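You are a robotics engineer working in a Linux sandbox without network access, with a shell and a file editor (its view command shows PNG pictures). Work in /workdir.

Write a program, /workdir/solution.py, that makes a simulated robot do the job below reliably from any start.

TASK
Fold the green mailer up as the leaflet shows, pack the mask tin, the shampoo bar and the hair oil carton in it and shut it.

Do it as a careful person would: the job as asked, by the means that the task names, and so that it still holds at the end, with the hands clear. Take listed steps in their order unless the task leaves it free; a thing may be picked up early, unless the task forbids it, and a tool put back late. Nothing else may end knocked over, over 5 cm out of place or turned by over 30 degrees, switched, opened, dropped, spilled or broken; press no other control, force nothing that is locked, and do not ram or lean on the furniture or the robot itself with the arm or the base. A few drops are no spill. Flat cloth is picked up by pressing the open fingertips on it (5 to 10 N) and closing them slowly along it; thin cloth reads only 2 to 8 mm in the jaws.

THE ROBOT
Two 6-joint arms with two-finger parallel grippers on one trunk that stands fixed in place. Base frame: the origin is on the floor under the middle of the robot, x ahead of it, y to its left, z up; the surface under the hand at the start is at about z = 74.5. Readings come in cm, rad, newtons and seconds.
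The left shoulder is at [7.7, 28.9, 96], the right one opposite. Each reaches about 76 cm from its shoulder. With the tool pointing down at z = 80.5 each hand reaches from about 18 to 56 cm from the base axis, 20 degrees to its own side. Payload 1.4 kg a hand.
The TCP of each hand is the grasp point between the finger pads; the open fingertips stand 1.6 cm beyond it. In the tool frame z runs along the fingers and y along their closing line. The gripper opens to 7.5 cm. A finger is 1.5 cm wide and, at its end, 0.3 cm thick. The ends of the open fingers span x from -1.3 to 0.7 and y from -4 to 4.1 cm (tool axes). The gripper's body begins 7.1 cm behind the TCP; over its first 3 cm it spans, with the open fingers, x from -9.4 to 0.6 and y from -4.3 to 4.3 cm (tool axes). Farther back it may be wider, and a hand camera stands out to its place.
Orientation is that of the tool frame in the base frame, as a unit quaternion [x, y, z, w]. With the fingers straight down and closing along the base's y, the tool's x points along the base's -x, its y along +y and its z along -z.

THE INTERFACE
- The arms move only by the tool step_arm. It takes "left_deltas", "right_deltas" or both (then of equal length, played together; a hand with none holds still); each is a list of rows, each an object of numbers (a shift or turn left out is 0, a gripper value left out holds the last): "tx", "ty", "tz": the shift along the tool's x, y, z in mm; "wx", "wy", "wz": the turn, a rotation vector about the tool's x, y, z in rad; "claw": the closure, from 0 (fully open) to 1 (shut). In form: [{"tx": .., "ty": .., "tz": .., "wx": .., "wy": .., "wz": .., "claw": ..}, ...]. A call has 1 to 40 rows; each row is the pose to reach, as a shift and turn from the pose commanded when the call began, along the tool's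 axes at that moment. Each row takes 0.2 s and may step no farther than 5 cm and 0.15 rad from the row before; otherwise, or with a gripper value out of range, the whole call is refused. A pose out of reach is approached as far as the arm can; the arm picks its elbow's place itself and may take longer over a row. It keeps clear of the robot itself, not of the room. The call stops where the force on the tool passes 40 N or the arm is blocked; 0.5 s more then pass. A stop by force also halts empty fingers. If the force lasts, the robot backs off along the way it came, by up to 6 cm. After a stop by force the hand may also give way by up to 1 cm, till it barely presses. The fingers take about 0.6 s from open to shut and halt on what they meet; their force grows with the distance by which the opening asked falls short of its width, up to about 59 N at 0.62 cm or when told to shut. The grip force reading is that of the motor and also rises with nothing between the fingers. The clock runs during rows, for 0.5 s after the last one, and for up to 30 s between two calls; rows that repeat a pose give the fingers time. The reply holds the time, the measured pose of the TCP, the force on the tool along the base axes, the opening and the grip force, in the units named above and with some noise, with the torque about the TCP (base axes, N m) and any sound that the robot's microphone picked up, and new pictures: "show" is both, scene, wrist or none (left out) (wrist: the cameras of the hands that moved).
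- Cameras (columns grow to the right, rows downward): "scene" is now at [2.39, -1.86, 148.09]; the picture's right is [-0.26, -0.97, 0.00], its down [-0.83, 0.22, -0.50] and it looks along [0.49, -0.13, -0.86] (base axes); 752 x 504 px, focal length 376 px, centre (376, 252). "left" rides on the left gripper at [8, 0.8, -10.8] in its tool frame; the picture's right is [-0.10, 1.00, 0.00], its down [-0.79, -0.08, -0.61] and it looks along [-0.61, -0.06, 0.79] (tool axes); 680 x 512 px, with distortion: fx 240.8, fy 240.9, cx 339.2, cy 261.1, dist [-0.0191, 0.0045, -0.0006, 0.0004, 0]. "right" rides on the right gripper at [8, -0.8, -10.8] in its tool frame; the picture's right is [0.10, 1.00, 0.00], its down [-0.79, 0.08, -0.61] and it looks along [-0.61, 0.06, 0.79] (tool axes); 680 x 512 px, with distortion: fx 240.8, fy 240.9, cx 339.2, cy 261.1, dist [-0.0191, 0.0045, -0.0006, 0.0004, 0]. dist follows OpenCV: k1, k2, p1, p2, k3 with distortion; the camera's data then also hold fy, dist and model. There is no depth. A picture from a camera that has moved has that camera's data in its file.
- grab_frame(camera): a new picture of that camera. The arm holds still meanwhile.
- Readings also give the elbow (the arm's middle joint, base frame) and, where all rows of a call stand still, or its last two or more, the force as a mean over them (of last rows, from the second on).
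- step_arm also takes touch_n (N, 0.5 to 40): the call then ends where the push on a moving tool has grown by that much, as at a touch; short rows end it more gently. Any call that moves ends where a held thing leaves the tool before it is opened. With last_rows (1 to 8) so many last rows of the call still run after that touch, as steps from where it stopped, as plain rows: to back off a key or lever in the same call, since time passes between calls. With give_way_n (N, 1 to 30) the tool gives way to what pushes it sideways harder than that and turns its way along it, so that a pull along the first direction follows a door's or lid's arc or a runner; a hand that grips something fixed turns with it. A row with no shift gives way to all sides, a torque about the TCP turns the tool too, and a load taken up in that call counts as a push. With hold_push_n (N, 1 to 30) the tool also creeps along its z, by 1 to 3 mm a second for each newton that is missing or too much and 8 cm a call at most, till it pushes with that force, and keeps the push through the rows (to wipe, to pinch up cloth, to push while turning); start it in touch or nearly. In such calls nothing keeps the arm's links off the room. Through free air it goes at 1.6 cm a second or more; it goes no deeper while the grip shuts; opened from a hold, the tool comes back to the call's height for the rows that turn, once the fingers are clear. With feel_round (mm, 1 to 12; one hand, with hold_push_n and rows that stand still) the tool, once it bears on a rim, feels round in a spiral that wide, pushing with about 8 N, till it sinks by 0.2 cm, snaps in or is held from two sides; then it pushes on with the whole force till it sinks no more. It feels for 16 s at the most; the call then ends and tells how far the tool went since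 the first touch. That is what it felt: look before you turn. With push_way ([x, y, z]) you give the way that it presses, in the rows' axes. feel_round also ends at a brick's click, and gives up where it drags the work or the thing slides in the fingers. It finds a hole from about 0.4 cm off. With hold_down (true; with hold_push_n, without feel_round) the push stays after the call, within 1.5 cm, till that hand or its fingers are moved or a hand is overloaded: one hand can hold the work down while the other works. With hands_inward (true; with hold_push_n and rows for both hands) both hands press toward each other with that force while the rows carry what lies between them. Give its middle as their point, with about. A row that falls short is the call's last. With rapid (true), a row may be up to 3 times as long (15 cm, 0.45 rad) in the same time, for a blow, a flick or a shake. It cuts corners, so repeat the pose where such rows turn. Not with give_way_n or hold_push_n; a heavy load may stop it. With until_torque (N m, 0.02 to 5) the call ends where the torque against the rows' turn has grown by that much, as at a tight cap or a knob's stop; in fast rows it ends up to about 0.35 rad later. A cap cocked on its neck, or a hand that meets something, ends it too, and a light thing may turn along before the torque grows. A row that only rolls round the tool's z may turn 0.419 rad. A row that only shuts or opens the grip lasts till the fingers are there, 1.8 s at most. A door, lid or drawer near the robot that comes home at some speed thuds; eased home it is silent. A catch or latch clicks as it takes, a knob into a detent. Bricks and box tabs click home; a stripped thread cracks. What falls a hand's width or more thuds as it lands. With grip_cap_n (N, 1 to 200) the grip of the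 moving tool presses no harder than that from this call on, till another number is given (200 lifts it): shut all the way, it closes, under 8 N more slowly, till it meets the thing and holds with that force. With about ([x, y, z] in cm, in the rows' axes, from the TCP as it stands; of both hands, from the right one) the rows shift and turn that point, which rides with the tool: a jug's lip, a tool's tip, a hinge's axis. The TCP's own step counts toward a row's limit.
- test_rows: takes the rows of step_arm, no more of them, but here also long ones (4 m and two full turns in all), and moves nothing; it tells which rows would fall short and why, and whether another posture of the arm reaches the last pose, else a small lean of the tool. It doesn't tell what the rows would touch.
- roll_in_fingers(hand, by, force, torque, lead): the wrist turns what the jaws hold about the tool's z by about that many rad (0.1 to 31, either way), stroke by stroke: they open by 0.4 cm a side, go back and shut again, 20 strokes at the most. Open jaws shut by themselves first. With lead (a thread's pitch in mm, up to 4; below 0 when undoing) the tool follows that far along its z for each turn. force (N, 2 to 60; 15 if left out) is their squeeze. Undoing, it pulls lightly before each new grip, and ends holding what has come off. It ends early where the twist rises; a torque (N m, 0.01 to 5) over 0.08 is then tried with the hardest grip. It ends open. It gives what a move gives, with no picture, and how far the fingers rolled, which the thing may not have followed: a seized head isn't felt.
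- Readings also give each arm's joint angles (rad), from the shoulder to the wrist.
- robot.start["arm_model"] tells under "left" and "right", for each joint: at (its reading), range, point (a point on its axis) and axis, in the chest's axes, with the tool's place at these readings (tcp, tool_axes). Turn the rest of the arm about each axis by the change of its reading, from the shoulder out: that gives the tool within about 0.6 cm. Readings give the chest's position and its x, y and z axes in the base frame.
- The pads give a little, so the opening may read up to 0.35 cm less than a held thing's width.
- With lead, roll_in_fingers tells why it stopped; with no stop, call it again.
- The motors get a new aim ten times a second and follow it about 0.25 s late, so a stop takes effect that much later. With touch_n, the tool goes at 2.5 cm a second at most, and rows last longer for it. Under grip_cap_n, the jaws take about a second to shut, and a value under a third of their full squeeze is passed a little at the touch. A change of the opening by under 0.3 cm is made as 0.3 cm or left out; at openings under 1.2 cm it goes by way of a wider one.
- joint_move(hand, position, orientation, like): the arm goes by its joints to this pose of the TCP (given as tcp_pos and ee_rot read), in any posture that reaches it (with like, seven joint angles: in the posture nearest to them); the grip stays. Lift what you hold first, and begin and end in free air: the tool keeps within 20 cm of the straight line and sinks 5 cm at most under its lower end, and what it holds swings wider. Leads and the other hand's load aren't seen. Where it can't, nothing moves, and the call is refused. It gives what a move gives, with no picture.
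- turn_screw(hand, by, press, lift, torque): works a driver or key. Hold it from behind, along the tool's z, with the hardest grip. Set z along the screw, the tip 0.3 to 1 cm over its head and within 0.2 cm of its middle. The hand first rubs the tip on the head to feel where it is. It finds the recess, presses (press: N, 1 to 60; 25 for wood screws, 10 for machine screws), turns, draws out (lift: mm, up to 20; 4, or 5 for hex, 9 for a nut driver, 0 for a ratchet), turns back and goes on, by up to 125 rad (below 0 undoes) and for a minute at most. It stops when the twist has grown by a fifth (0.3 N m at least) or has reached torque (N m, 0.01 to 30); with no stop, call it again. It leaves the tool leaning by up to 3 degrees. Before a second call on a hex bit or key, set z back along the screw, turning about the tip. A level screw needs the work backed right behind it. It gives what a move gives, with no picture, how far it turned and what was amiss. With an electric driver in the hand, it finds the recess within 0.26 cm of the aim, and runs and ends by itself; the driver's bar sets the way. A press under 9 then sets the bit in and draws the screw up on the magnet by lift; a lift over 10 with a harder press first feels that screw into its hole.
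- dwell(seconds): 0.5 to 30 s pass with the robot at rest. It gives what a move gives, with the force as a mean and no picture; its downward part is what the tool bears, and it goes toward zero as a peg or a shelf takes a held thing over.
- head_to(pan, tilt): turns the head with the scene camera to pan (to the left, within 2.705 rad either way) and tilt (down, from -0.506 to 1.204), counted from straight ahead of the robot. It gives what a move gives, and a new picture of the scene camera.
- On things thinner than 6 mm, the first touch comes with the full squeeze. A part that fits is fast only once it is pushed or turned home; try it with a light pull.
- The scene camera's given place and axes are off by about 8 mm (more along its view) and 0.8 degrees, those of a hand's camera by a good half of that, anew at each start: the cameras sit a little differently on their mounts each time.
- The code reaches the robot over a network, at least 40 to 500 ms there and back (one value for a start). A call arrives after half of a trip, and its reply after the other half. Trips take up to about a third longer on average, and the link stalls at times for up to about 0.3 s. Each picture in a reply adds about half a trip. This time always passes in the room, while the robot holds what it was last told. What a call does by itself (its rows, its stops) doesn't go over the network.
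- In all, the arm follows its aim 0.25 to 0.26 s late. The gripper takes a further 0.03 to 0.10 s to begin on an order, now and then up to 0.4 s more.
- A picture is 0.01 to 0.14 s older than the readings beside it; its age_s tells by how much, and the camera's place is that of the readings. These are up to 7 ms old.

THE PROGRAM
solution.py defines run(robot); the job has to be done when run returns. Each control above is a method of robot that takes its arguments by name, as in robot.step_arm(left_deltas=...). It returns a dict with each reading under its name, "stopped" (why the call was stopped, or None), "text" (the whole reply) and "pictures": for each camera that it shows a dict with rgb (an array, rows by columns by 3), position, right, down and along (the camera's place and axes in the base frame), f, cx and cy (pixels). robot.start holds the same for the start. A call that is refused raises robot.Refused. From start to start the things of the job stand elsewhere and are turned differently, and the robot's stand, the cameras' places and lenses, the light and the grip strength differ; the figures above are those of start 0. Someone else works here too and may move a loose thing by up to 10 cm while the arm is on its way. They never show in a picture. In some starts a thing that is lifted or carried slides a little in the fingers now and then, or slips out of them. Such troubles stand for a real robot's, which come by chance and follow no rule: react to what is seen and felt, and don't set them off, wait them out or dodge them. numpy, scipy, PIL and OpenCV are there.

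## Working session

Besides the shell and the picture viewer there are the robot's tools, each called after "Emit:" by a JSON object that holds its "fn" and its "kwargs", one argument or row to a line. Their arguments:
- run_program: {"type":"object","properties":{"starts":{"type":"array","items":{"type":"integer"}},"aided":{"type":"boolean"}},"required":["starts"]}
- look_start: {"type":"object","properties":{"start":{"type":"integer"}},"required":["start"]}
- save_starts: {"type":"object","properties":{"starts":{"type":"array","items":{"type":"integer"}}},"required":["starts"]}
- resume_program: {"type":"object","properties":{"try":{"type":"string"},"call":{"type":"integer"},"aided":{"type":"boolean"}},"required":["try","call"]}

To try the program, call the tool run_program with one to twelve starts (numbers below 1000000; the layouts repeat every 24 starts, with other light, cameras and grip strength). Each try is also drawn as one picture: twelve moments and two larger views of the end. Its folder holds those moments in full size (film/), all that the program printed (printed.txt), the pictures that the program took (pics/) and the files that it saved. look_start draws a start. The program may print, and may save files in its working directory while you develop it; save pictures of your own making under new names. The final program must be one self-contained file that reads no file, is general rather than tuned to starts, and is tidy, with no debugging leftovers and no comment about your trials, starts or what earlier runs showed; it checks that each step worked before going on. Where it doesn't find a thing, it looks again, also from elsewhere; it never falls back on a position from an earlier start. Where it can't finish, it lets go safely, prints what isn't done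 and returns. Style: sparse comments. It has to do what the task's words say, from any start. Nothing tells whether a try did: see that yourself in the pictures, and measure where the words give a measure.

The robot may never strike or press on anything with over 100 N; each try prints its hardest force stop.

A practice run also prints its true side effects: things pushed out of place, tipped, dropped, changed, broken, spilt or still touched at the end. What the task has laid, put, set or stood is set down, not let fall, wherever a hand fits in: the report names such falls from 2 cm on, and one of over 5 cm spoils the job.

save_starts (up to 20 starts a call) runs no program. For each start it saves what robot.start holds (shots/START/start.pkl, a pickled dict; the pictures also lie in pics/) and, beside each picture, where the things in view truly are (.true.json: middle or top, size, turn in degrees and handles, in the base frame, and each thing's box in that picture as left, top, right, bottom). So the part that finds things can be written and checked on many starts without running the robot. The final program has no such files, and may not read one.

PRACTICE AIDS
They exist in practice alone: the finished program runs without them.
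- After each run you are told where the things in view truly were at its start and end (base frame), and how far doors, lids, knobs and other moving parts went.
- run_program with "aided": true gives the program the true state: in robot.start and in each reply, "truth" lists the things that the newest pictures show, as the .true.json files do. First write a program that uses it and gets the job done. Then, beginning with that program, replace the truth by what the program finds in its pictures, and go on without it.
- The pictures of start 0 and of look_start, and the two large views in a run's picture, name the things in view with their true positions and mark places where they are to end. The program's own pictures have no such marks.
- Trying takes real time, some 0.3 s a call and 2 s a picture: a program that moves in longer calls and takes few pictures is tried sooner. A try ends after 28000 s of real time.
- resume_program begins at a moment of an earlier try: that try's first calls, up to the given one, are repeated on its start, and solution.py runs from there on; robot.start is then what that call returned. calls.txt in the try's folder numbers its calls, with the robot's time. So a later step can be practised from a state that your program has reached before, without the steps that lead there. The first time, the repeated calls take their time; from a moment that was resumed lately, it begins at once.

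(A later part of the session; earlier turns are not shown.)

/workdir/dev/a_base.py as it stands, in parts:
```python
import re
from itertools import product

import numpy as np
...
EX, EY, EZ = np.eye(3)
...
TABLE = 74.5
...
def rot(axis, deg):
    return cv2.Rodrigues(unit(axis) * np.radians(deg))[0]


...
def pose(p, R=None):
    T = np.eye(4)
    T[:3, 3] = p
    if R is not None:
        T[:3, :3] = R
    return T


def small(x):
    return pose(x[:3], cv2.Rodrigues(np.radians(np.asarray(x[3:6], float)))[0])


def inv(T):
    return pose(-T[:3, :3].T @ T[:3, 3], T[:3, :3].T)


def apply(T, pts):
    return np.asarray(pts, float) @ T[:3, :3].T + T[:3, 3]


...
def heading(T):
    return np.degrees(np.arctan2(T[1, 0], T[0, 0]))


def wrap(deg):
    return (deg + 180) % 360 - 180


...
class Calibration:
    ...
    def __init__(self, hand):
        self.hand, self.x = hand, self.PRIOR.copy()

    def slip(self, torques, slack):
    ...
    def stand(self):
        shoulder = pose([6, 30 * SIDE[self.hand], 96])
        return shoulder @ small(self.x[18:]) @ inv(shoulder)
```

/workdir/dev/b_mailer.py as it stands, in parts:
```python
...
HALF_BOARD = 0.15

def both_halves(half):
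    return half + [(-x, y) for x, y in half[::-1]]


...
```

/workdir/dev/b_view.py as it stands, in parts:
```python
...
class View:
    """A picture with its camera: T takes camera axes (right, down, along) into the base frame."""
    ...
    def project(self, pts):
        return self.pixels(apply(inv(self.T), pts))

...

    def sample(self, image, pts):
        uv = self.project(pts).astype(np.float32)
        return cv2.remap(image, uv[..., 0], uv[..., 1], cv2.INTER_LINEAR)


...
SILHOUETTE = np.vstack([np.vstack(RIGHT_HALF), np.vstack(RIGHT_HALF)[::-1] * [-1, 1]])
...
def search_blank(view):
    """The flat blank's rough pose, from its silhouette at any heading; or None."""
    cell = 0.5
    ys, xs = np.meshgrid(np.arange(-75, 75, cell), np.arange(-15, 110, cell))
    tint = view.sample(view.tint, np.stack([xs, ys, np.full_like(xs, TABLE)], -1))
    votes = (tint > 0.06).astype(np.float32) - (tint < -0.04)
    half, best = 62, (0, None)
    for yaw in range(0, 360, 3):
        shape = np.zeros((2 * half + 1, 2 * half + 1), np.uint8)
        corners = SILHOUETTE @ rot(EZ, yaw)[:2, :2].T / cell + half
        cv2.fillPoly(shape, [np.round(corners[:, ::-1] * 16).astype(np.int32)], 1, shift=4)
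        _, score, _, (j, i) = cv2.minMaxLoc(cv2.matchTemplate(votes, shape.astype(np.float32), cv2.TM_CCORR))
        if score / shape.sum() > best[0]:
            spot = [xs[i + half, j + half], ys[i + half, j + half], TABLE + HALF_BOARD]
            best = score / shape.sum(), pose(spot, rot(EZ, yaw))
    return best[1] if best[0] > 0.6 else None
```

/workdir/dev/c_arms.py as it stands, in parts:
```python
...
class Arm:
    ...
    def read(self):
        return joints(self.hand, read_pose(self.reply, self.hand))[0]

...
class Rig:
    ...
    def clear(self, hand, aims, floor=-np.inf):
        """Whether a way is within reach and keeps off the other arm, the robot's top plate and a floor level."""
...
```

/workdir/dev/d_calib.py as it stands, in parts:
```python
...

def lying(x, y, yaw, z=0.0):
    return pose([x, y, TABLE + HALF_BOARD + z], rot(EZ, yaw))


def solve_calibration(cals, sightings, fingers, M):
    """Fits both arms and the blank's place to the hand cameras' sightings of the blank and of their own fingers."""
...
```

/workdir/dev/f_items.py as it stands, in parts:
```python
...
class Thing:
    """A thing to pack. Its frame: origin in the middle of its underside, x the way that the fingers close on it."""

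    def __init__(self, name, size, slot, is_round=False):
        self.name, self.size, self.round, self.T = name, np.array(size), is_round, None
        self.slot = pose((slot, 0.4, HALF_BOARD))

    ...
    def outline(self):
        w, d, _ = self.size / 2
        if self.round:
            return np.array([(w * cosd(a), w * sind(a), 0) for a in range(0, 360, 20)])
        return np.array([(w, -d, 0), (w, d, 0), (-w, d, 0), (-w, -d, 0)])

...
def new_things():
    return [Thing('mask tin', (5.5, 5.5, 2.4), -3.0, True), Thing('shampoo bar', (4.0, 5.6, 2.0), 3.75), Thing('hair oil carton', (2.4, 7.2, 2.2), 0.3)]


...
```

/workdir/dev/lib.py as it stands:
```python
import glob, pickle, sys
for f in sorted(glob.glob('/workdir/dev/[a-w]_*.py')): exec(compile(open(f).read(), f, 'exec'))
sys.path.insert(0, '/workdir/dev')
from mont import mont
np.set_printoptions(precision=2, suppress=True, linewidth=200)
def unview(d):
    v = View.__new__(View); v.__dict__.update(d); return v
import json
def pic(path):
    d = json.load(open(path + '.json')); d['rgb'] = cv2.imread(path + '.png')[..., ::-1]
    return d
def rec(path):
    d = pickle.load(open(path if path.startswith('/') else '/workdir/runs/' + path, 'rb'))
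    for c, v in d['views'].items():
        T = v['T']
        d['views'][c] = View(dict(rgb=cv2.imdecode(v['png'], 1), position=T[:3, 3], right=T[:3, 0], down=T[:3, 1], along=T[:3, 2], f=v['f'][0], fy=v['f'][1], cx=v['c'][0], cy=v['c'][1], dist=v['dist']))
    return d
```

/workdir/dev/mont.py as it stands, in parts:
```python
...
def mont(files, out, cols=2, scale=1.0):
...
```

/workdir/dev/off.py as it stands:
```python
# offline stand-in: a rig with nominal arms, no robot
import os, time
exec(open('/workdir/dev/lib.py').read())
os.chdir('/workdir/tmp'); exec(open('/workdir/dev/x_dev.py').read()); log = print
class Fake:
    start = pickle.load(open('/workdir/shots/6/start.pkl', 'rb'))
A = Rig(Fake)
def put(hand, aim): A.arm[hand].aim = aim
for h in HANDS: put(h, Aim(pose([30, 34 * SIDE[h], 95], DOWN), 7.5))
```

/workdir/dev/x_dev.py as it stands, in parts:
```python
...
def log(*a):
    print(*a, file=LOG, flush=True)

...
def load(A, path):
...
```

View /workdir/tmp/m.png

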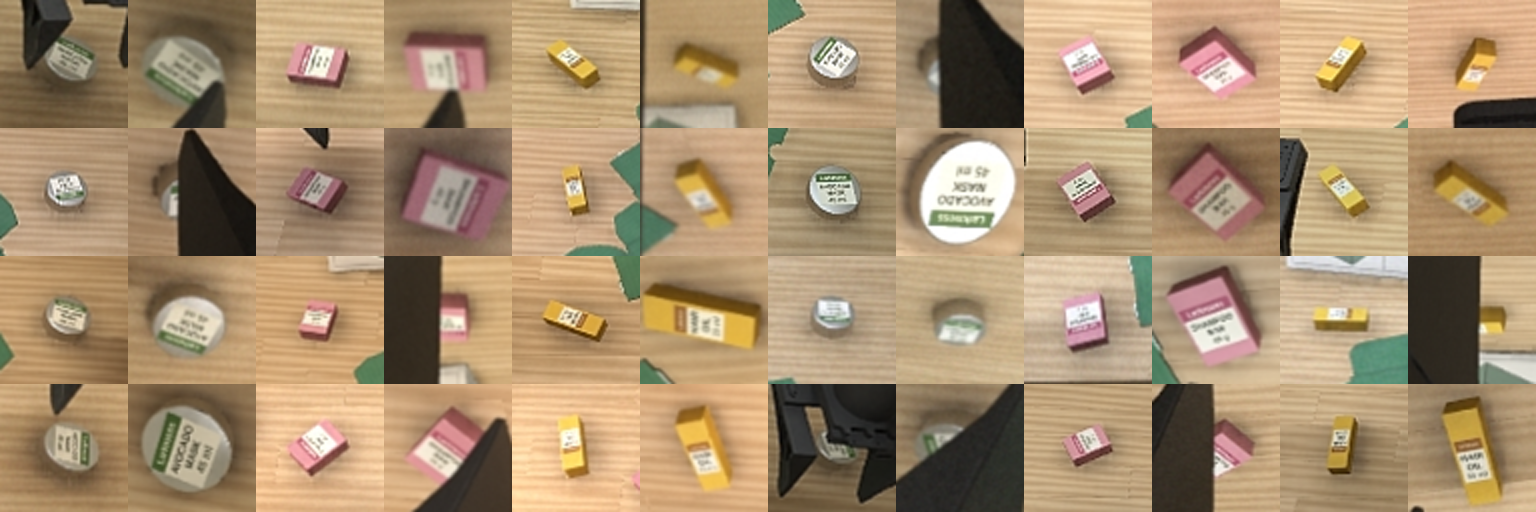

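```bash
cd /workdir; cat > tmp/col.py <<'E'
exec(open('/workdir/dev/off.py').read())
def chroma(v):
    L=np.log(cv2.GaussianBlur(v.rgb.astype(np.float32),(0,0),0.6)+6)
    C=np.dstack([L[...,0]-L[...,1],L[...,1]-L[...,2],L[...,1]])
    xs,ys=np.mgrid[30:66:1.0,-45:45:1.0]
    s=v.sample(C,np.stack([xs,ys,np.full_like(xs,TABLE)],-1)).reshape(-1,3)
    w=np.median(s[(s[:,0]>0.07)&(s[:,2]>4)],0)
    return C-w,w
tiles=[]
for n in (0,1,7,9,15,16,19,20):
    d=rec(f'057_start{n}/rec_001.pkl'); G=pickle.load(open(f'/workdir/runs/057_start{n}/cal.pkl','rb'))['G']
    xs,ys=np.mgrid[100:10:-0.6,80:-80:-0.6]
    P=apply(G,np.stack([xs,ys,np.full_like(xs,TABLE)],-1))
    row=[]
    for c,v in d['views'].items():
        C,w=chroma(v); print(n,c,w[:2],np.exp(w[2]).round(),end=' | ')
        m=v.sample(C,P)
        im=cv2.applyColorMap(((m[...,0]+m[...,1])*400+160).clip(0,255).astype(np.uint8),cv2.COLORMAP_JET)
        im[m[...,2]<-0.7]=0
        row.append(im)
    print()
    tiles.append(np.hstack(row))
cv2.imwrite('/workdir/tmp/m.png',np.hstack([np.vstack(tiles[:4]),np.vstack(tiles[4:])]))
E
python3 tmp/col.py
```

```text
0 scene [0.15 0.29] 165.0 | 0 left [0.17 0.31] 151.0 | 0 right [0.15 0.29] 177.0 | 
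1 scene [0.18 0.22] 159.0 | 1 left [0.18 0.23] 155.0 | 1 right [0.2  0.27] 139.0 | 
7 scene [0.22 0.33] 161.0 | 7 left [0.18 0.32] 165.0 | 7 right [0.2  0.31] 167.0 | 
9 scene [0.2  0.27] 195.0 | 9 left [0.22 0.3 ] 175.0 | 9 right [0.18 0.27] 185.0 | 
15 scene [0.16 0.23] 172.0 | 15 left [0.21 0.23] 161.0 | 15 right [0.14 0.22] 152.0 | 
16 scene [0.13 0.27] 161.0 | 16 left [0.21 0.32] 136.0 | 16 right [0.17 0.28] 196.0 | 
19 scene [0.11 0.16] 188.0 | 19 left [0.13 0.23] 182.0 | 19 right [0.11 0.22] 189.0 | 
20 scene [0.15 0.26] 160.0 | 20 left [0.15 0.25] 166.0 | 20 right [0.14 0.22] 183.0 | 
```

View /workdir/tmp/m.png

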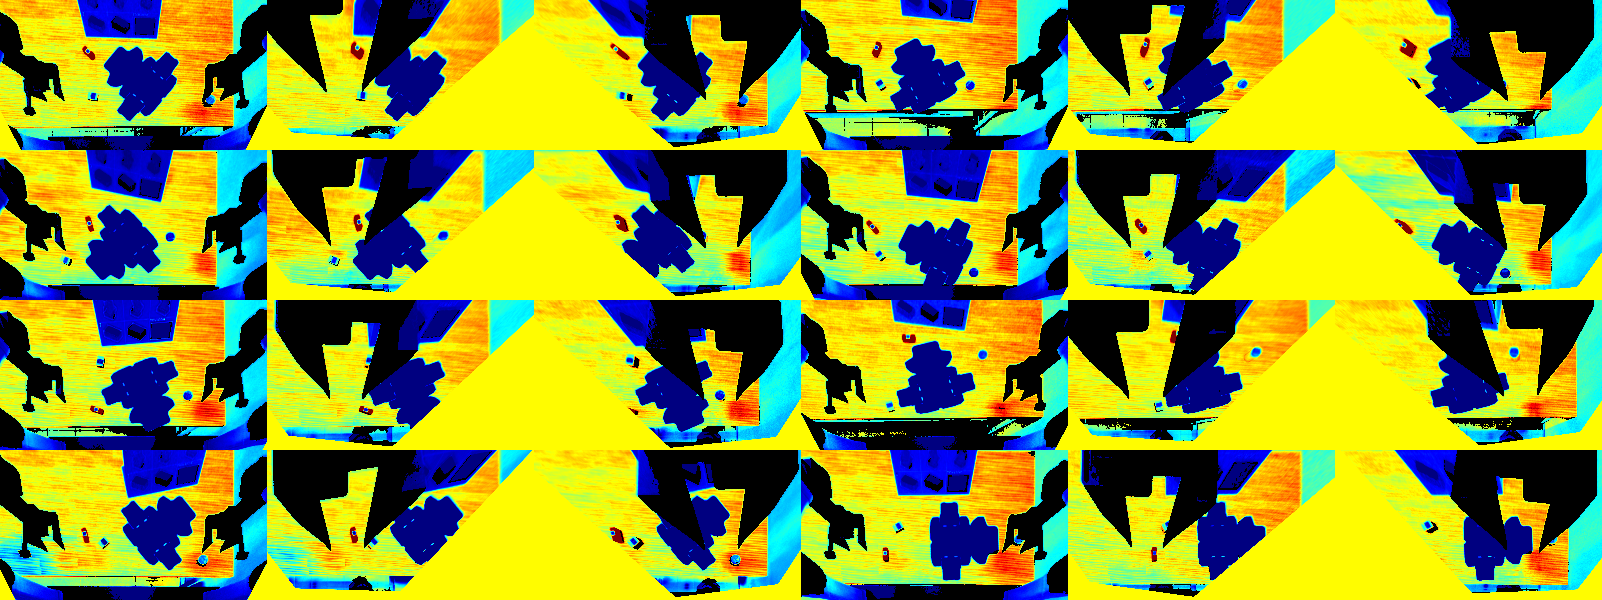

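```bash
cd /workdir; python3 - <<'E'
p='dev/b_view.py'; s=open(p).read()
s=s.replace('''        return cv2.remap(image, uv[..., 0], uv[..., 1], cv2.INTER_LINEAR)
''','''        return cv2.remap(image, uv[..., 0], uv[..., 1], cv2.INTER_LINEAR, borderValue=(outside,) * 4)

    @cached_property
    def tones(self):
        """Log red over green, green over blue and brightness, each less that of the table's wood."""
        L = np.log(cv2.GaussianBlur(self.rgb.astype(np.float32), (0, 0), 0.6) + 6)
        tones = np.dstack([L[..., 0] - L[..., 1], L[..., 1] - L[..., 2], L[..., 1]])
        seen = self.sample(tones, level(np.arange(28, 70), np.arange(-45, 45))).reshape(-1, 3)
        wood = seen[(seen[:, 0] > 0.05) & (seen[:, 2] > 4.2)]
        return tones - (np.median(wood, axis=0) if len(wood) > 20 else np.float32([0.17, 0.26, 5.1]))


def level(xs, ys, z=TABLE):
    return np.stack(np.broadcast_arrays(xs[:, None], ys[None], z), -1).astype(float)
''').replace("def sample(self, image, pts):","def sample(self, image, pts, outside=0.0):")
s=s.replace('''    ys, xs = np.meshgrid(np.arange(-75, 75, cell), np.arange(-15, 110, cell))
    tint = view.sample(view.tint, np.stack([xs, ys, np.full_like(xs, TABLE)], -1))
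''','''    grid = level(np.arange(-15, 110, cell), np.arange(-75, 75, cell))
    tint = view.sample(view.tint, grid)
''').replace('''            spot = [xs[i + half, j + half], ys[i + half, j + half], TABLE + HALF_BOARD]
            best = score / shape.sum(), pose(spot, rot(EZ, yaw))
''','''            best = score / shape.sum(), lying(*grid[i + half, j + half, :2], yaw)
''')
s+='''

# ---------------------------------------------------------------- the table

def first_step(tones, places):
    """The first place at which the wood suddenly gives way to something paler or darker, else the last one."""
    rows = np.ma.median(np.ma.masked_invalid(tones), axis=1).filled(np.nan)
    wood = np.c_[rows[:, 0] + rows[:, 1], rows[:, 2]] / [0.11, 0.3]
    drop = np.nan_to_num(np.minimum(wood[:-5], wood[1:-4]) - np.maximum(wood[4:-1], wood[5:])).max(1)
    return places[np.argmax(drop > 1) + 3] if drop.max() > 1 else places[-1]


class Table:
    """The table's free part: its front edge, its ends, and points on the leaflet that stands at the back."""

    def __init__(self, view, M):
        def wood(xs, ys, least=-np.inf):
            grid = level(xs, ys)
            tones = view.sample(view.tones, grid, np.nan)
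            blank = np.zeros(grid.shape[:2], np.uint8)
            corners = (apply(M, np.c_[SILHOUETTE, np.zeros(len(SILHOUETTE))])[:, :2] - grid[0, 0, :2]) / (grid[1, 1] - grid[0, 0])[:2]
            cv2.fillPoly(blank, [np.int32(corners[:, ::-1])], 1)
            return np.where(((cv2.dilate(blank, np.ones((5, 5))) > 0) | (tones[..., 2] < least))[..., None], np.nan, tones)
        xs, ys = np.arange(45, 14, -0.5), np.arange(-40, 40, 0.5)
        self.front = first_step(wood(xs, ys), xs)
        xs, ys = np.arange(self.front + 2, self.front + 60, 0.5), np.arange(36, 70, 0.5)
        self.left, self.right = (first_step(wood(xs, s * ys, -0.7).swapaxes(0, 1), s * ys) for s in (1, -1))
        xs, ys = np.arange(55, 105, 0.5), np.arange(max(self.right, -55) + 2, 55, 0.5)
        pale = cv2.morphologyEx((wood(xs, ys)[..., :2].sum(-1) < -0.24).astype(np.uint8), cv2.MORPH_OPEN, np.ones((24, 24)), borderValue=0)
        foot = np.c_[xs[pale.argmax(0)], ys][pale.any(0)][::3] if pale.any() else np.c_[np.full(len(ys), self.front + 48), ys][::3]
        self.back = foot[:, 0].min()
        self.leaflet = np.array([(*p, TABLE + z) for p in foot for z in np.arange(0, 30, 2.5)])

    def room(self, points, radius=0.0):
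        """How far points keep from the walls that may stand at the table's ends."""
        return np.min(np.minimum(self.left - points[..., 1], points[..., 1] - self.right) - radius)
'''
open(p,'w').write(s)
p='dev/a_base.py'; s=open(p).read()
s=s.replace("import re\nfrom itertools","import re\nfrom functools import cached_property\nfrom itertools")
s=s.replace('''        self.hand, self.x = hand, self.PRIOR.copy()
''','''        self.hand, self.x, self.frame = hand, self.PRIOR.copy(), np.eye(4)
''').replace("return shoulder @ small(self.x[18:]) @ inv(shoulder)","return self.frame @ shoulder @ small(self.x[18:]) @ inv(shoulder)")
open(p,'w').write(s)
p='dev/d_calib.py'; s=open(p).read()
s=s.replace('''def lying(x, y, yaw, z=0.0):
    return pose([x, y, TABLE + HALF_BOARD + z], rot(EZ, yaw))


''','')
open(p,'w').write(s)
p='dev/b_mailer.py'; s=open(p).read()
s=s.replace('''def both_halves(half):''','''def lying(x, y, yaw, z=0.0):
    return pose([x, y, TABLE + HALF_BOARD + z], rot(EZ, yaw))


def both_halves(half):''')
open(p,'w').write(s)
E
cat > tmp/t.py <<'E'
exec(open('/workdir/dev/off.py').read())
tiles=[]
def show(v,M,tag):
    t=Table(v,M); print(tag,t.front,t.back,t.right,t.left,end=' | ')
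    im=v.sample(v.rgb,level(np.arange(105,10,-0.6),np.arange(80,-80,-0.6)))[...,::-1].copy()
    px=lambda x,y:(int((80-y)/0.6),int((105-x)/0.6))
    cv2.rectangle(im,px(t.front,t.left),px(t.back,t.right),(0,0,255),1)
    for p in t.leaflet: cv2.circle(im,px(*p[:2]),1,(255,0,0))
    tiles.append(im)
for n in (0,1,7,9,15,16,19,20):
    d=rec(f'057_start{n}/rec_001.pkl'); G=pickle.load(open(f'/workdir/runs/057_start{n}/cal.pkl','rb'))['G']
    v=d['views']['scene']; v.T=inv(G)@v.T
    show(v,inv(G)@d['M'],n)
for n in (2,3,4,5,8,10,11,12,14,17):
    v=View(pickle.load(open(f'/workdir/shots/{n}/start.pkl','rb'))['pictures']['scene'])
    show(v,search_blank(v),n)
mont(tiles,'/workdir/tmp/m.png',6)
E
python3 tmp/t.py
```

```text
0 25.0 78.5 -59.5 69.5 | 1 20.0 72.0 -49.5 69.5 | 7 25.0 74.0 -54.5 69.5 | 9 25.0 74.5 -59.5 69.5 | 15 35.0 88.5 -49.5 69.5 | 16 20.0 71.0 -49.5 69.5 | 19 30.0 84.5 -65.0 69.5 | 20 20.0 74.0 -59.5 69.5 | 2 30.5 71.0 -40.0 69.5 | 3 25.5 64.5 -40.5 68.0 | 4 31.0 58.5 -69.5 69.5 | 5 25.5 68.0 -50.5 59.0 | 8 29.0 71.5 -43.5 69.5 | 10 31.5 55.5 -59.5 60.5 | 11 25.5 55.5 -65.0 41.0 | 12 27.0 72.5 -60.0 48.5 | 14 24.0 56.0 -52.0 41.5 | 17 24.0 55.5 -64.5 69.5 | 
```

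View /workdir/tmp/m.png

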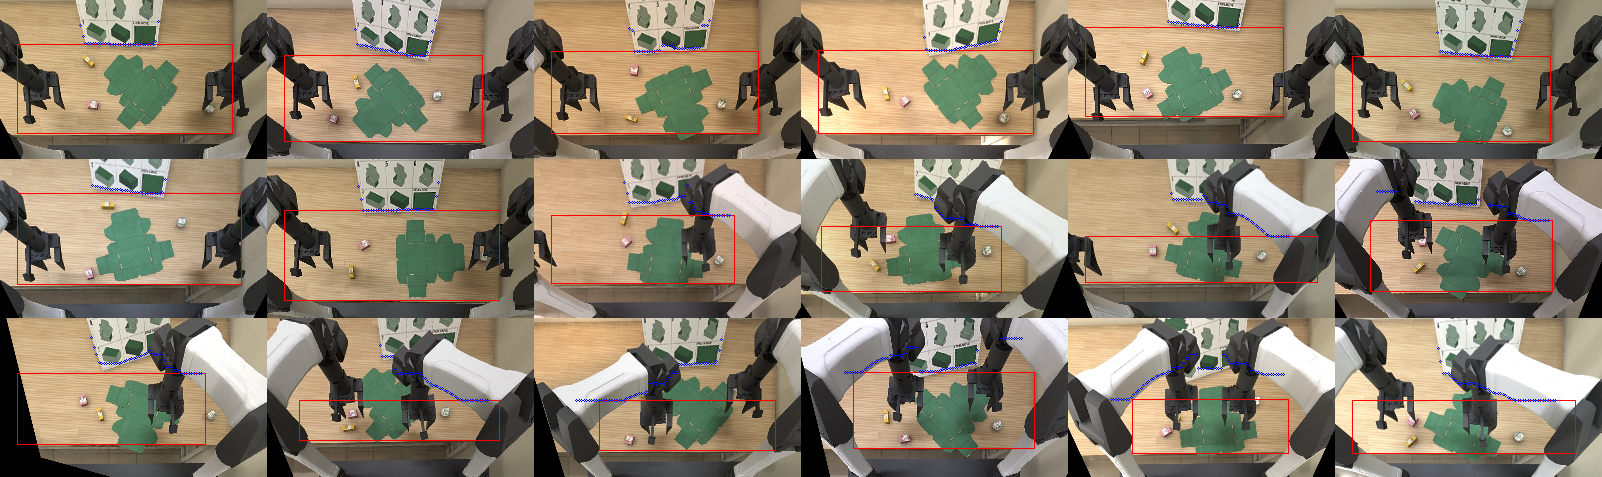

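```bash
cd /workdir; python3 - <<'E'
p='dev/b_view.py'; s=open(p).read()
s=s.replace('''        pale = cv2.morphologyEx((wood(xs, ys)[..., :2].sum(-1) < -0.24).astype(np.uint8), cv2.MORPH_OPEN, np.ones((24, 24)), borderValue=0)
''','''        pale = cv2.morphologyEx((wood(xs, ys)[..., :2].sum(-1) < -0.24).astype(np.uint8), cv2.MORPH_CLOSE, np.ones((3, 3)))
        pale = cv2.morphologyEx(pale, cv2.MORPH_OPEN, np.ones((21, 21)), borderValue=0)
''')
open(p,'w').write(s)
p='dev/f_items.py'; s=open(p).read()
s=s.replace('''    def __init__(self, name, size, slot, is_round=False):
        self.name, self.size, self.round, self.T = name, np.array(size), is_round, None
''','''    def __init__(self, name, size, colour, slot, is_round=False):
        self.name, self.size, self.colour, self.round, self.T = name, np.array(size), colour, is_round, None
''')
s=s.replace('''    return [Thing('mask tin', (5.5, 5.5, 2.4), -3.0, True), Thing('shampoo bar', (4.0, 5.6, 2.0), 3.75), Thing('hair oil carton', (2.4, 7.2, 2.2), 0.3)]
''','''    return [Thing('mask tin', (5.5, 5.5, 2.4), 'white', -3.0, True), Thing('shampoo bar', (4.0, 5.6, 2.0), 'pink', 3.75),
            Thing('hair oil carton', (2.4, 7.2, 2.2), 'yellow', 0.3)]


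def colour_votes(view, colour):
    """For each pixel: 1 for a thing's own colour, a half for its label, 0 for what is dark and -1 for the rest."""
    red, blue, light = np.moveaxis(view.tones, -1, 0)
    lit = light > -0.7
    kinds = {'pink': (red > 0.05) & (red - blue > 0.3) & (blue < -0.1) & (light > -1.7), 'yellow': (blue > 0.3) & (red > -0.14) & (light > -1.7),
             'white': (red + blue < -0.16) & (red > -0.32) & (red < -0.04) & lit}
    votes = -(lit | (red < -0.4) | (red + blue > -0.1) & (light > -1.2)).astype(np.float32)
    votes[kinds['white']] = 0.5
    if colour == 'white':
        votes[(red < -0.2) & (blue > -0.04) & (blue - red > 0.3) & (view.tint < 0.17)] = 0
    votes[kinds[colour]] = 1
    return votes


def locate(thing, views, centre, reach, z=TABLE):
    """Where a thing stands on a level within reach of a centre, from its silhouette in the views; or None."""
    votes, top = [colour_votes(view, thing.colour) for view in views], z + thing.size[2] * (1 if thing.round else 0.5)
    grid = level(*(np.arange(c - r - 5, c + r + 5, 0.4) for c, r in zip(centre, np.broadcast_to(reach, 2))), top)
    peaks = np.zeros(grid.shape[:2], np.float32)
    for view, vote in zip(views, votes):
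        own = view.sample((vote == 1).astype(np.float32), grid)
        peaks = np.maximum(peaks, cv2.GaussianBlur(own, (0, 0), 3.5) - 2 * cv2.blur(own, (35, 35)))
    best = (0, None)
    for _ in range(4):
        _, height, _, (j, i) = cv2.minMaxLoc(peaks)
        cv2.circle(peaks, (j, i), 12, 0, -1)
        if height > 0.08:
            best = max(best, fit_thing(thing, views, votes, grid[i, j], z), key=lambda found: found[0])
    return best[1] if best[0] > 0.5 else None


def fit_thing(thing, views, votes, spot, z):
    """The pose near a spot whose silhouette gathers the most votes, and how well the best view bears it out."""
    cell, half = 0.1, 60
    grid = level(*(c + cell * np.arange(-half - 30, half + 31) for c in spot[:2]), spot[2])
    maps = [view.sample(vote, grid) for view, vote in zip(views, votes)]

    def shape(view, yaw):
        rim = apply(pose((*spot[:2], z), rot(EZ, yaw)), thing.outline())
        corners, eye = np.r_[rim + thing.size[2] * EZ, rim[:0] if thing.round else rim], view.T[:3, 3]
        flat = eye + (corners - eye) * (spot[2] - eye[2]) / (corners[:, 2:] - eye[2])
        hull = cv2.convexHull(np.int32(((flat - spot)[:, 1::-1] / cell + half) * 16))
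        return cv2.fillConvexPoly(np.zeros((2 * half + 1,) * 2, np.float32), hull, 1, shift=4)
    weights, best = [(view.f[0] / np.linalg.norm(view.T[:3, 3] - spot)) ** 2 for view in views], (-np.inf,)
    for step, span in ((12, 90), (2, 12)):
        for yaw in [0] if thing.round else np.arange(-span, span, step) + (best[1] if span < 90 else 0):
            _, score, _, (j, i) = cv2.minMaxLoc(sum(w * cv2.matchTemplate(m, shape(v, yaw), cv2.TM_CCORR) for v, m, w in zip(views, maps, weights)))
            best = max(best, (score, yaw, i, j))
    _, yaw, i, j = best
    sure = []
    for view, m in zip(views, maps):
        inside, patch = shape(view, yaw), m[i:i + 2 * half + 1, j:j + 2 * half + 1]
        around = cv2.dilate(inside, np.ones((25, 25))) > cv2.dilate(inside, np.ones((7, 7)))
        sure.append(patch[inside > 0].mean() - 2 * np.mean(patch[around] > 0.75))
    return max(sure), pose((*grid[i + half, j + half, :2], z), rot(EZ, yaw))
''')
open(p,'w').write(s)
E
cat > tmp/t.py <<'E'
exec(open('/workdir/dev/off.py').read())
_f=fit_thing
L=[]
def fit_thing(*a):
    r=_f(*a); L.append(round(float(r[0]),2)); return r
t0=time.time()
for n in (0,1,7,9,15,16,19,20):
    d=rec(f'057_start{n}/rec_001.pkl'); G=pickle.load(open(f'/workdir/runs/057_start{n}/cal.pkl','rb'))['G']
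    for v in d['views'].values(): v.T=inv(G)@v.T
    tb=Table(d['views']['scene'],inv(G)@d['M'])
    print(n,end=' ')
    for th in new_things():
        L.clear()
        T=locate(th,list(d['views'].values()),((tb.front+tb.back)/2,(tb.right+55)/2),((tb.back-tb.front)/2-3,(55-tb.right)/2-5))
        t=d['truth'].get(th.name)
        print(L, None if T is None else (T[:2,3]-t['centre'][:2]), '' if T is None or th.round else round(wrap(2*(heading(T)-t['yaw']))/2),end=' | ')
    print()
print(time.time()-t0)
E
python3 tmp/t.py
```

```text
0 [0.75, 0.0, -0.3, 0.0] [ 0.2 -0.1]  | [0.57, 0.62] [-0.1  0.1] -2 | [0.46, 0.43] None  | 
1 [0.89, -0.23, 0.08, 0.0] [-0.2 -0. ]  | [0.64, 0.57] [0.3 0.3] 1 | [0.49, 0.47] None  | 
7 [0.9, 0.0, -0.23, -0.25] [-0.  -0.2]  | [0.48, 0.42] None  | [0.35, 0.54] [-0.2  0.1] 2 | 
9 [0.71, 0.67, 0.06, -0.0] [-0.3 -0.1]  | [0.54, 0.54] [0.2 0.2] 4 | [0.5, 0.46] [0.2 0.1] 0 | 
15 [0.83, 0.02, -0.01, 0.0] [0.2 0.1]  | [0.58, 0.5] [-0.   0.2] 1 | [0.53, 0.55] [0.1 0.2] 1 | 
16 [0.94, 0.0, 0.12, 0.49] [-0. -0.]  | [0.62, 0.57] [0.1 0.1] 1 | [0.51, 0.46] [ 0.1 -0. ] -2 | 
19 [0.8, 0.0, 0.09, -0.23] [0.1 0.1]  | [0.56, 0.48] [-0.1  0.1] 1 | [0.41, 0.38] None  | 
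20 [0.0, 0.46, 0.01, 0.26] None  | [0.52, 0.51] [0.6 0.3] 16 | [0.5, 0.44] [0.4 0.1] -1 | 
11.861687421798706
```

```bash
cd /workdir; cat > tmp/crops.py <<'E'
exec(open('/workdir/dev/off.py').read())
rows=[]
for n in (0,1,7,9,15,16,19,20):
    d=rec(f'057_start{n}/rec_001.pkl'); G=pickle.load(open(f'/workdir/runs/057_start{n}/cal.pkl','rb'))['G']
    row=[]
    for th in new_things():
        t=d['truth'].get(th.name)
        for c in ('scene','right' if th.round else 'left'):
            v=d['views'][c]
            u,w=v.project(apply(G,t['centre'])) if t else (50,50)
            im=cv2.cvtColor(((colour_votes(v,th.colour)+1)*127).astype(np.uint8),cv2.COLOR_GRAY2BGR)
            im=cv2.resize(im[int(w)-32:int(w)+32,int(u)-32:int(u)+32],None,fx=2,fy=2,interpolation=cv2.INTER_NEAREST)
            T=G@pose([*t['centre'][:2],TABLE],rot(EZ,t['yaw'])); rim=apply(T,th.outline())
            uv=(v.project(np.r_[rim+th.size[2]*EZ,rim[:0] if th.round else rim])-[int(u)-32,int(w)-32]+0.5)*2-0.5
            cv2.polylines(im,[cv2.convexHull(np.int32(uv*16))],True,(0,0,255),1,shift=4)
            row.append(im)
    rows.append(np.hstack(row))
cv2.imwrite('/workdir/tmp/m.png',np.hstack([np.vstack(rows[:4]),np.vstack(rows[4:])]))
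E
python3 tmp/crops.py
```

```text
(no output)
```

View /workdir/tmp/m.png

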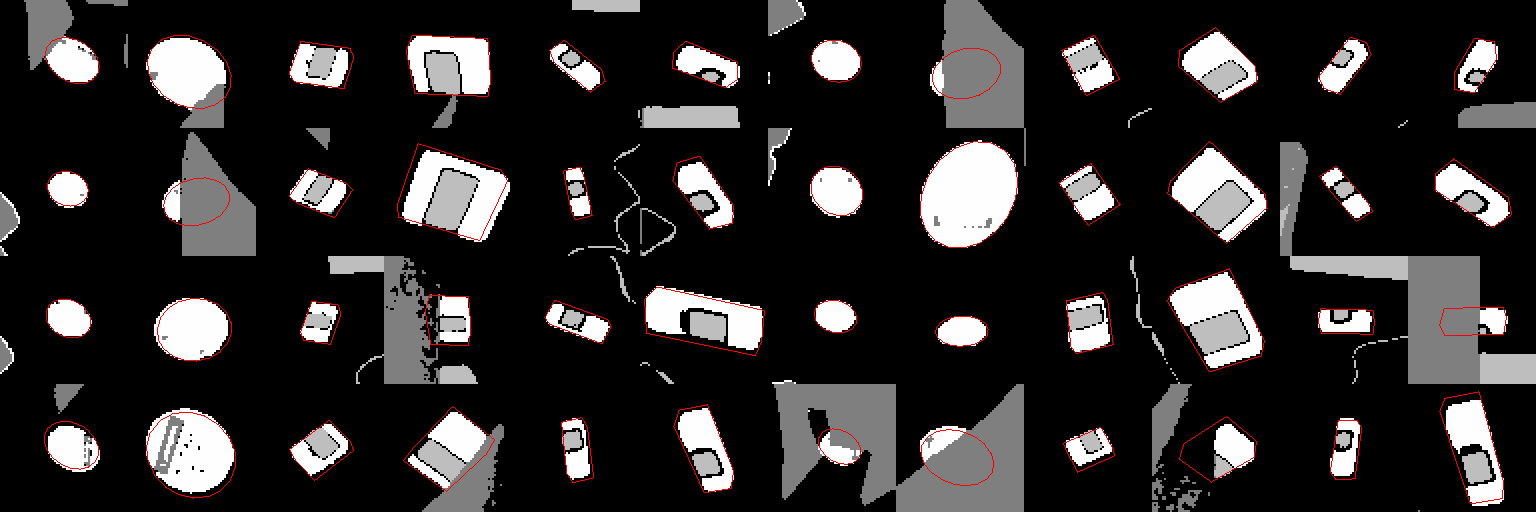

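```bash
cd /workdir; python3 - <<'E'
p='dev/f_items.py'; s=open(p).read()
a=s.index("    red, blue, light = np.moveaxis"); b=s.index("def locate(")
s=s[:a]+'''    red, blue, light = np.moveaxis(view.tones, -1, 0)
    white = (red + blue < -0.16) & (red > -0.32) & (red < -0.04) & (light > -0.7)
    white = cv2.morphologyEx(white.astype(np.uint8), cv2.MORPH_OPEN, np.ones((3, 3))) > 0
    own = {'white': white, 'pink': (red > 0.05) & (red - blue > 0.3) & (blue < -0.1), 'yellow': (blue > 0.3) & (red > -0.14)}[colour] & (light > -1.7)
    votes = -((light > -0.7) | (red < -0.4)).astype(np.float32)
    votes[cv2.morphologyEx((own | white).astype(np.uint8), cv2.MORPH_CLOSE, np.ones((7, 7))) > 0] = 0.5
    votes[own] = 1
    return votes


'''+s[b:]
s=s.replace('''        around = cv2.dilate(inside, np.ones((25, 25))) > cv2.dilate(inside, np.ones((7, 7)))
        sure.append(patch[inside > 0].mean() - 2 * np.mean(patch[around] > 0.75))
''','''        around = cv2.dilate(inside, np.ones((25, 25))) > cv2.dilate(inside, np.ones((9, 9)))
        sure.append(min(np.mean(patch[inside > 0] > 0.2), 2.5 * np.mean(patch[inside > 0] > 0.75)) - np.mean(patch[around] > 0.75))
''').replace("return best[1] if best[0] > 0.5 else None","return best[1] if best[0] > 0.75 else None")
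open(p,'w').write(s)
E
python3 tmp/t.py
cat > tmp/t2.py <<'E'
exec(open('/workdir/dev/off.py').read())
_f=fit_thing
L=[]
def fit_thing(*a):
    r=_f(*a); L.append(round(float(r[0]),2)); return r
for n in range(24):
    v=View(pickle.load(open(f'/workdir/shots/{n}/start.pkl','rb'))['pictures']['scene'])
    j=json.load(open(f'/workdir/shots/{n}/pics/000_scene.true.json')); tr={t['name']:t for t in (j if isinstance(j,list) else j['things'])}
    print(n,end=' ')
    for th in new_things():
        L.clear()
        T=locate(th,[v],(50,0),(23,47))
        t=tr.get(th.name)
        print(sorted(L)[::-1][:2], None if T is None else (T[:2,3]-t['centre'][:2]).round(1) if t else 'FALSE', '' if T is None or th.round or not t else round(wrap(2*(heading(T)-t['yaw']))/2),end=' | ')
    print()
E
python3 tmp/t2.py
```

```text
0 [0.81, 0.31, 0.15, 0.33] [ 0.1 -0. ]  | [0.89, 0.92] [-0.1  0.1] 0 | [0.81, 0.79] [0.1 0.3] 0 | 
1 [0.93, 0.41, 0.17, 0.43] [-0.2 -0. ]  | [0.94, 0.9] [0.2 0.3] 1 | [0.81, 0.79] [ 0.4 -0. ] -1 | 
7 [0.95, 0.25, 0.35, 0.3] [-0.  -0.2]  | [0.8, 0.79] [-0.2 -0. ] -2 | [0.77, 0.87] [-0.2  0.1] 2 | 
9 [0.89, 0.85, 0.54, 0.51] [-0.4 -0.1]  | [0.85, 0.85] [ 0.1 -0.4] 4 | [0.84, 0.82] [0.1 0.1] 0 | 
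15 [0.9, 0.33, 0.39, 0.22] [0.1 0.1]  | [0.87, 0.83] [-0.   0.2] 1 | [0.84, 0.84] [0.1 0.2] 1 | 
16 [0.98, 0.27, 0.37, 0.47] [-0. -0.]  | [0.91, 0.88] [0.1 0.1] 1 | [0.85, 0.82] [ 0.1 -0. ] -2 | 
19 [0.89, 0.31, 0.59, 0.52] [0.1 0.1]  | [0.88, 0.84] [-0.1  0.1] 1 | [0.81, 0.8] [-0.   0.2] 2 | 
20 [0.19, 0.49, 0.21, 0.54] None  | [0.83, 0.85] [ 0.4 -0.4] -2 | [0.87, 0.84] [0.4 0.1] -1 | 
10.272699117660522
0 [0.86, 0.56] [-0.6 -0.2]  | [0.9, 0.88] [0.4 0.1] 2 | [0.05] None  | 
1 [0.88, 0.62] [-2.3  0.9]  | [0.83, 0.83] [-2.1 -0.5] -3 | [0.74, 0.73] None  | 
2 [0.89, 0.34] [0.3 0.8]  | [0.75] [0.1 0.2] -7 | [0.72, 0.7] None  | 
3 [0.93, 0.51] [0.7 0.2]  | [0.89, 0.89] [0.4 0.4] 0 | [0.77, 0.76] [ 0.2 -0.2] -1 | 
4 [0.93, 0.5] [ 0.9 -0.5]  | [0.83, 0.81] [ 0.6 -1.1] 8 | [0.76, 0.75] [ 0.6 -0.9] -2 | 
5 [0.93, 0.58] [ 0.2 -1.4]  | [0.78, 0.77] [-0.1 -2. ] -9 | [0.81, 0.81] [-0.2 -1.7] 4 | 
6 [0.59, 0.58] None  | [0.83, 0.82] [ 0.3 -0.9] 0 | [] None  | 
7 [0.83, 0.54] [-1.2 -0.6]  | [0.79, 0.78] [-1.  -1.3] 4 | [0.82, 0.8] [-0.9 -1.1] -4 | 
8 [0.82, 0.53] [-0.9  1.1]  | [0.84, 0.83] [-1.1  0.4] 4 | [0.82, 0.81] [-1.1  0.3] 2 | 
9 [0.93, 0.65] [-0.2 -1.2]  | [0.89] [-0.9  0.4] 4 | [0.53] None  | 
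10 [0.93, 0.53] [ 1.8 -1.1]  | [0.81, 0.8] [ 0.8 -1.3] 4 | [0.81, 0.8] [ 0.7 -1.5] 0 | 
11 [0.51, 0.45] None  | [0.81] [ 0.1 -1.9] -2 | [0.16] None  | 
12 [0.89, 0.5] [ 2.1 -0.1]  | [0.89, 0.88] [2.  0.4] 0 | [0.88, 0.87] [2.4 0.7] 1 | 
13 [0.88, 0.58] [-0.7  0.3]  | [0.82, 0.8] [-0.8  0.1] -1 | [0.81, 0.74] [-0.8 -0. ] 3 | 
14 [0.54, 0.33] None  | [0.84] [-1.3 -0.9] 1 | [0.2] None  | 
15 [0.57, 0.56] None  | [0.64] None  | [0.92, 0.91] [-0.4  0.2] -1 | 
16 [0.91, 0.57] [0.3 1.2]  | [0.83] [0.5 0.8] 3 | [] None  | 
17 [0.95, 0.49] [-1.  -1.2]  | [0.77] [-0.5 -0.6] 1 | [0.8, 0.8] [-0.7 -0.6] -1 | 
18 [0.83, 0.58] [ 0.1 -0. ]  | [0.84] [0.4 0.3] -3 | [-0.03] None  | 
19 [0.54, 0.5] None  | [0.81] [-3.1  0.3] 7 | [0.75, 0.74] None  | 
20 [0.72, 0.65] None  | [] None  | [0.82, 0.8] [0.1 0.1] 1 | 
21 [0.93, 0.73] [ 0.5 -0.1]  | [0.87] [0.4 1. ] -1 | [0.84, 0.82] [0.6 0.8] 2 | 
22 [0.84, 0.63] [ 1.2 -1.1]  | [0.86] [0.8 0.2] -2 | [0.7] None  | 
23 [0.89, 0.51] [0.3 0.9]  | [0.87, 0.86] [0.5 1.3] 1 | [0.82, 0.81] [0.7 1.5] -1 | 
```

```bash
cd /workdir; python3 - <<'E'
p='dev/f_items.py'; s=open(p).read()
s=s.replace('''        around = cv2.dilate(inside, np.ones((25, 25))) > cv2.dilate(inside, np.ones((9, 9)))
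        sure.append(min(np.mean(patch[inside > 0] > 0.2), 2.5 * np.mean(patch[inside > 0] > 0.75)) - np.mean(patch[around] > 0.75))
''','''        core, ring = patch[cv2.erode(inside, np.ones((6, 6))) > 0], patch[cv2.dilate(inside, np.ones((27, 27))) > cv2.dilate(inside, np.ones((11, 11)))]
        sure.append(min(np.mean(core > 0.2), 2.5 * np.mean(core > 0.75)) - 2 * np.mean(ring > 0.75))
''').replace("if best[0] > 0.75 else","if best[0] > 0.8 else")
open(p,'w').write(s)
E
python3 tmp/t.py; python3 tmp/t2.py | sed 's/\[[ -][0-9. -]*\]//g'
```

```text
0 [0.89, 0.0, 0.0, 0.41] [ 0.1 -0. ]  | [1.0, 1.0] [-0.1  0.1] 0 | [0.95, 0.94] [0.1 0.3] 0 | 
1 [1.0, -0.14, 0.1, 0.23] [-0.2 -0. ]  | [1.0, 1.0] [0.2 0.3] 1 | [0.97, 0.96] [ 0.4 -0. ] -1 | 
7 [1.0, 0.0, -0.19, 0.38] [-0.  -0.2]  | [0.93, 0.93] [-0.2 -0. ] -2 | [0.9, 0.97] [-0.2  0.1] 2 | 
9 [1.0, 0.75, 0.21, 0.08] [-0.4 -0.1]  | [0.98, 0.97] [0.2 0.2] 4 | [0.99, 0.97] [0.1 0.1] 0 | 
15 [0.99, 0.4, 0.08, 0.14] [0.1 0.1]  | [1.0, 0.94] [-0.   0.2] 1 | [0.95, 0.97] [0.1 0.2] 1 | 
16 [1.0, 0.0, 0.36, 0.36] [-0. -0.]  | [1.0, 1.0] [0.1 0.1] 1 | [0.99, 0.99] [ 0.1 -0. ] -2 | 
19 [0.99, 0.37, 0.34, 0.1] [0.1 0.1]  | [1.0, 0.96] [-0.1  0.1] 1 | [0.96, 0.94] [-0.   0.2] 2 | 
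20 [0.0, 0.57, 0.13, 0.34] None  | [0.96, 0.95] [ 0.3 -0.2] -2 | [0.99, 0.97] [0.4 0.1] -1 | 
14.296694993972778
0 [0.98, 0.57]   | [0.98, 0.98] [0.4 0.1] 2 |  None  | 
1 [0.99, 0.65]   | [0.98, 0.98]  -3 | [0.94, 0.92]  1 | 
2 [1.0, 0.41] [0.3 0.8]  | [0.92] [0.1 0.2] -7 | [0.85, 0.84]  4 | 
3 [1.0, 0.47] [0.7 0.2]  | [0.97, 0.96] [0.4 0.4] 0 | [0.96, 0.95]  1 | 
4 [1.0, 0.56]   | [0.95, 0.94]  8 | [0.95, 0.92]  -2 | 
5 [1.0, 0.56]   | [0.86, 0.85]  -9 | [0.97, 0.96]  2 | 
6 [0.66, 0.55] None  | [0.98, 0.97]  0 | [] None  | 
7 [0.91, 0.63]   | [0.95, 0.92]  4 | [0.98, 0.98]  -2 | 
8 [0.97, 0.53]   | [0.98, 0.98]  4 | [0.99, 0.98]  2 | 
9 [0.98, 0.64]   | [0.99]  4 | [0.59] None  | 
10 [1.0, 0.54]   | [0.97, 0.96]  4 | [0.95, 0.95]  0 | 
11 [0.55, 0.36] None  | [0.97]  -2 | [0.1] None  | 
12 [1.0, 0.42]   | [0.99, 0.99] [2.  0.4] 0 | [0.99, 0.98] [2.4 0.7] 1 | 
13 [1.0, 0.61]   | [0.98, 0.98]  -1 | [0.96, 0.84]  3 | 
14 [0.57, 0.4] None  | [0.99]  1 | [0.2] None  | 
15 [0.58, 0.56] None  | [0.74] None  | [0.98, 0.98]  -3 | 
16 [1.0, 0.6] [0.3 1.2]  | [0.98] [0.5 0.8] 3 | [] None  | 
17 [1.0, 0.51]   | [0.88]  1 | [0.96, 0.96]  1 | 
18 [0.95, 0.62]   | [0.97] [0.4 0.3] -3 |  None  | 
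19 [0.54, 0.52] None  | [0.96]  7 | [0.88, 0.86]  4 | 
20 [0.82, 0.54]   | [] None  | [0.95, 0.94] [0.1 0.1] 1 | 
21 [1.0, 0.56]   | [0.99] [0.4 1. ] -1 | [0.97, 0.93] [0.6 0.8] 2 | 
22 [0.97, 0.7]   | [0.99] [0.8 0.2] -2 | [0.81] [1.2 0.3] -1 | 
23 [0.98, 0.51] [0.3 0.9]  | [0.99, 0.98] [0.5 1.3] 1 | [0.95, 0.95] [0.7 1.5] -1 | 
```

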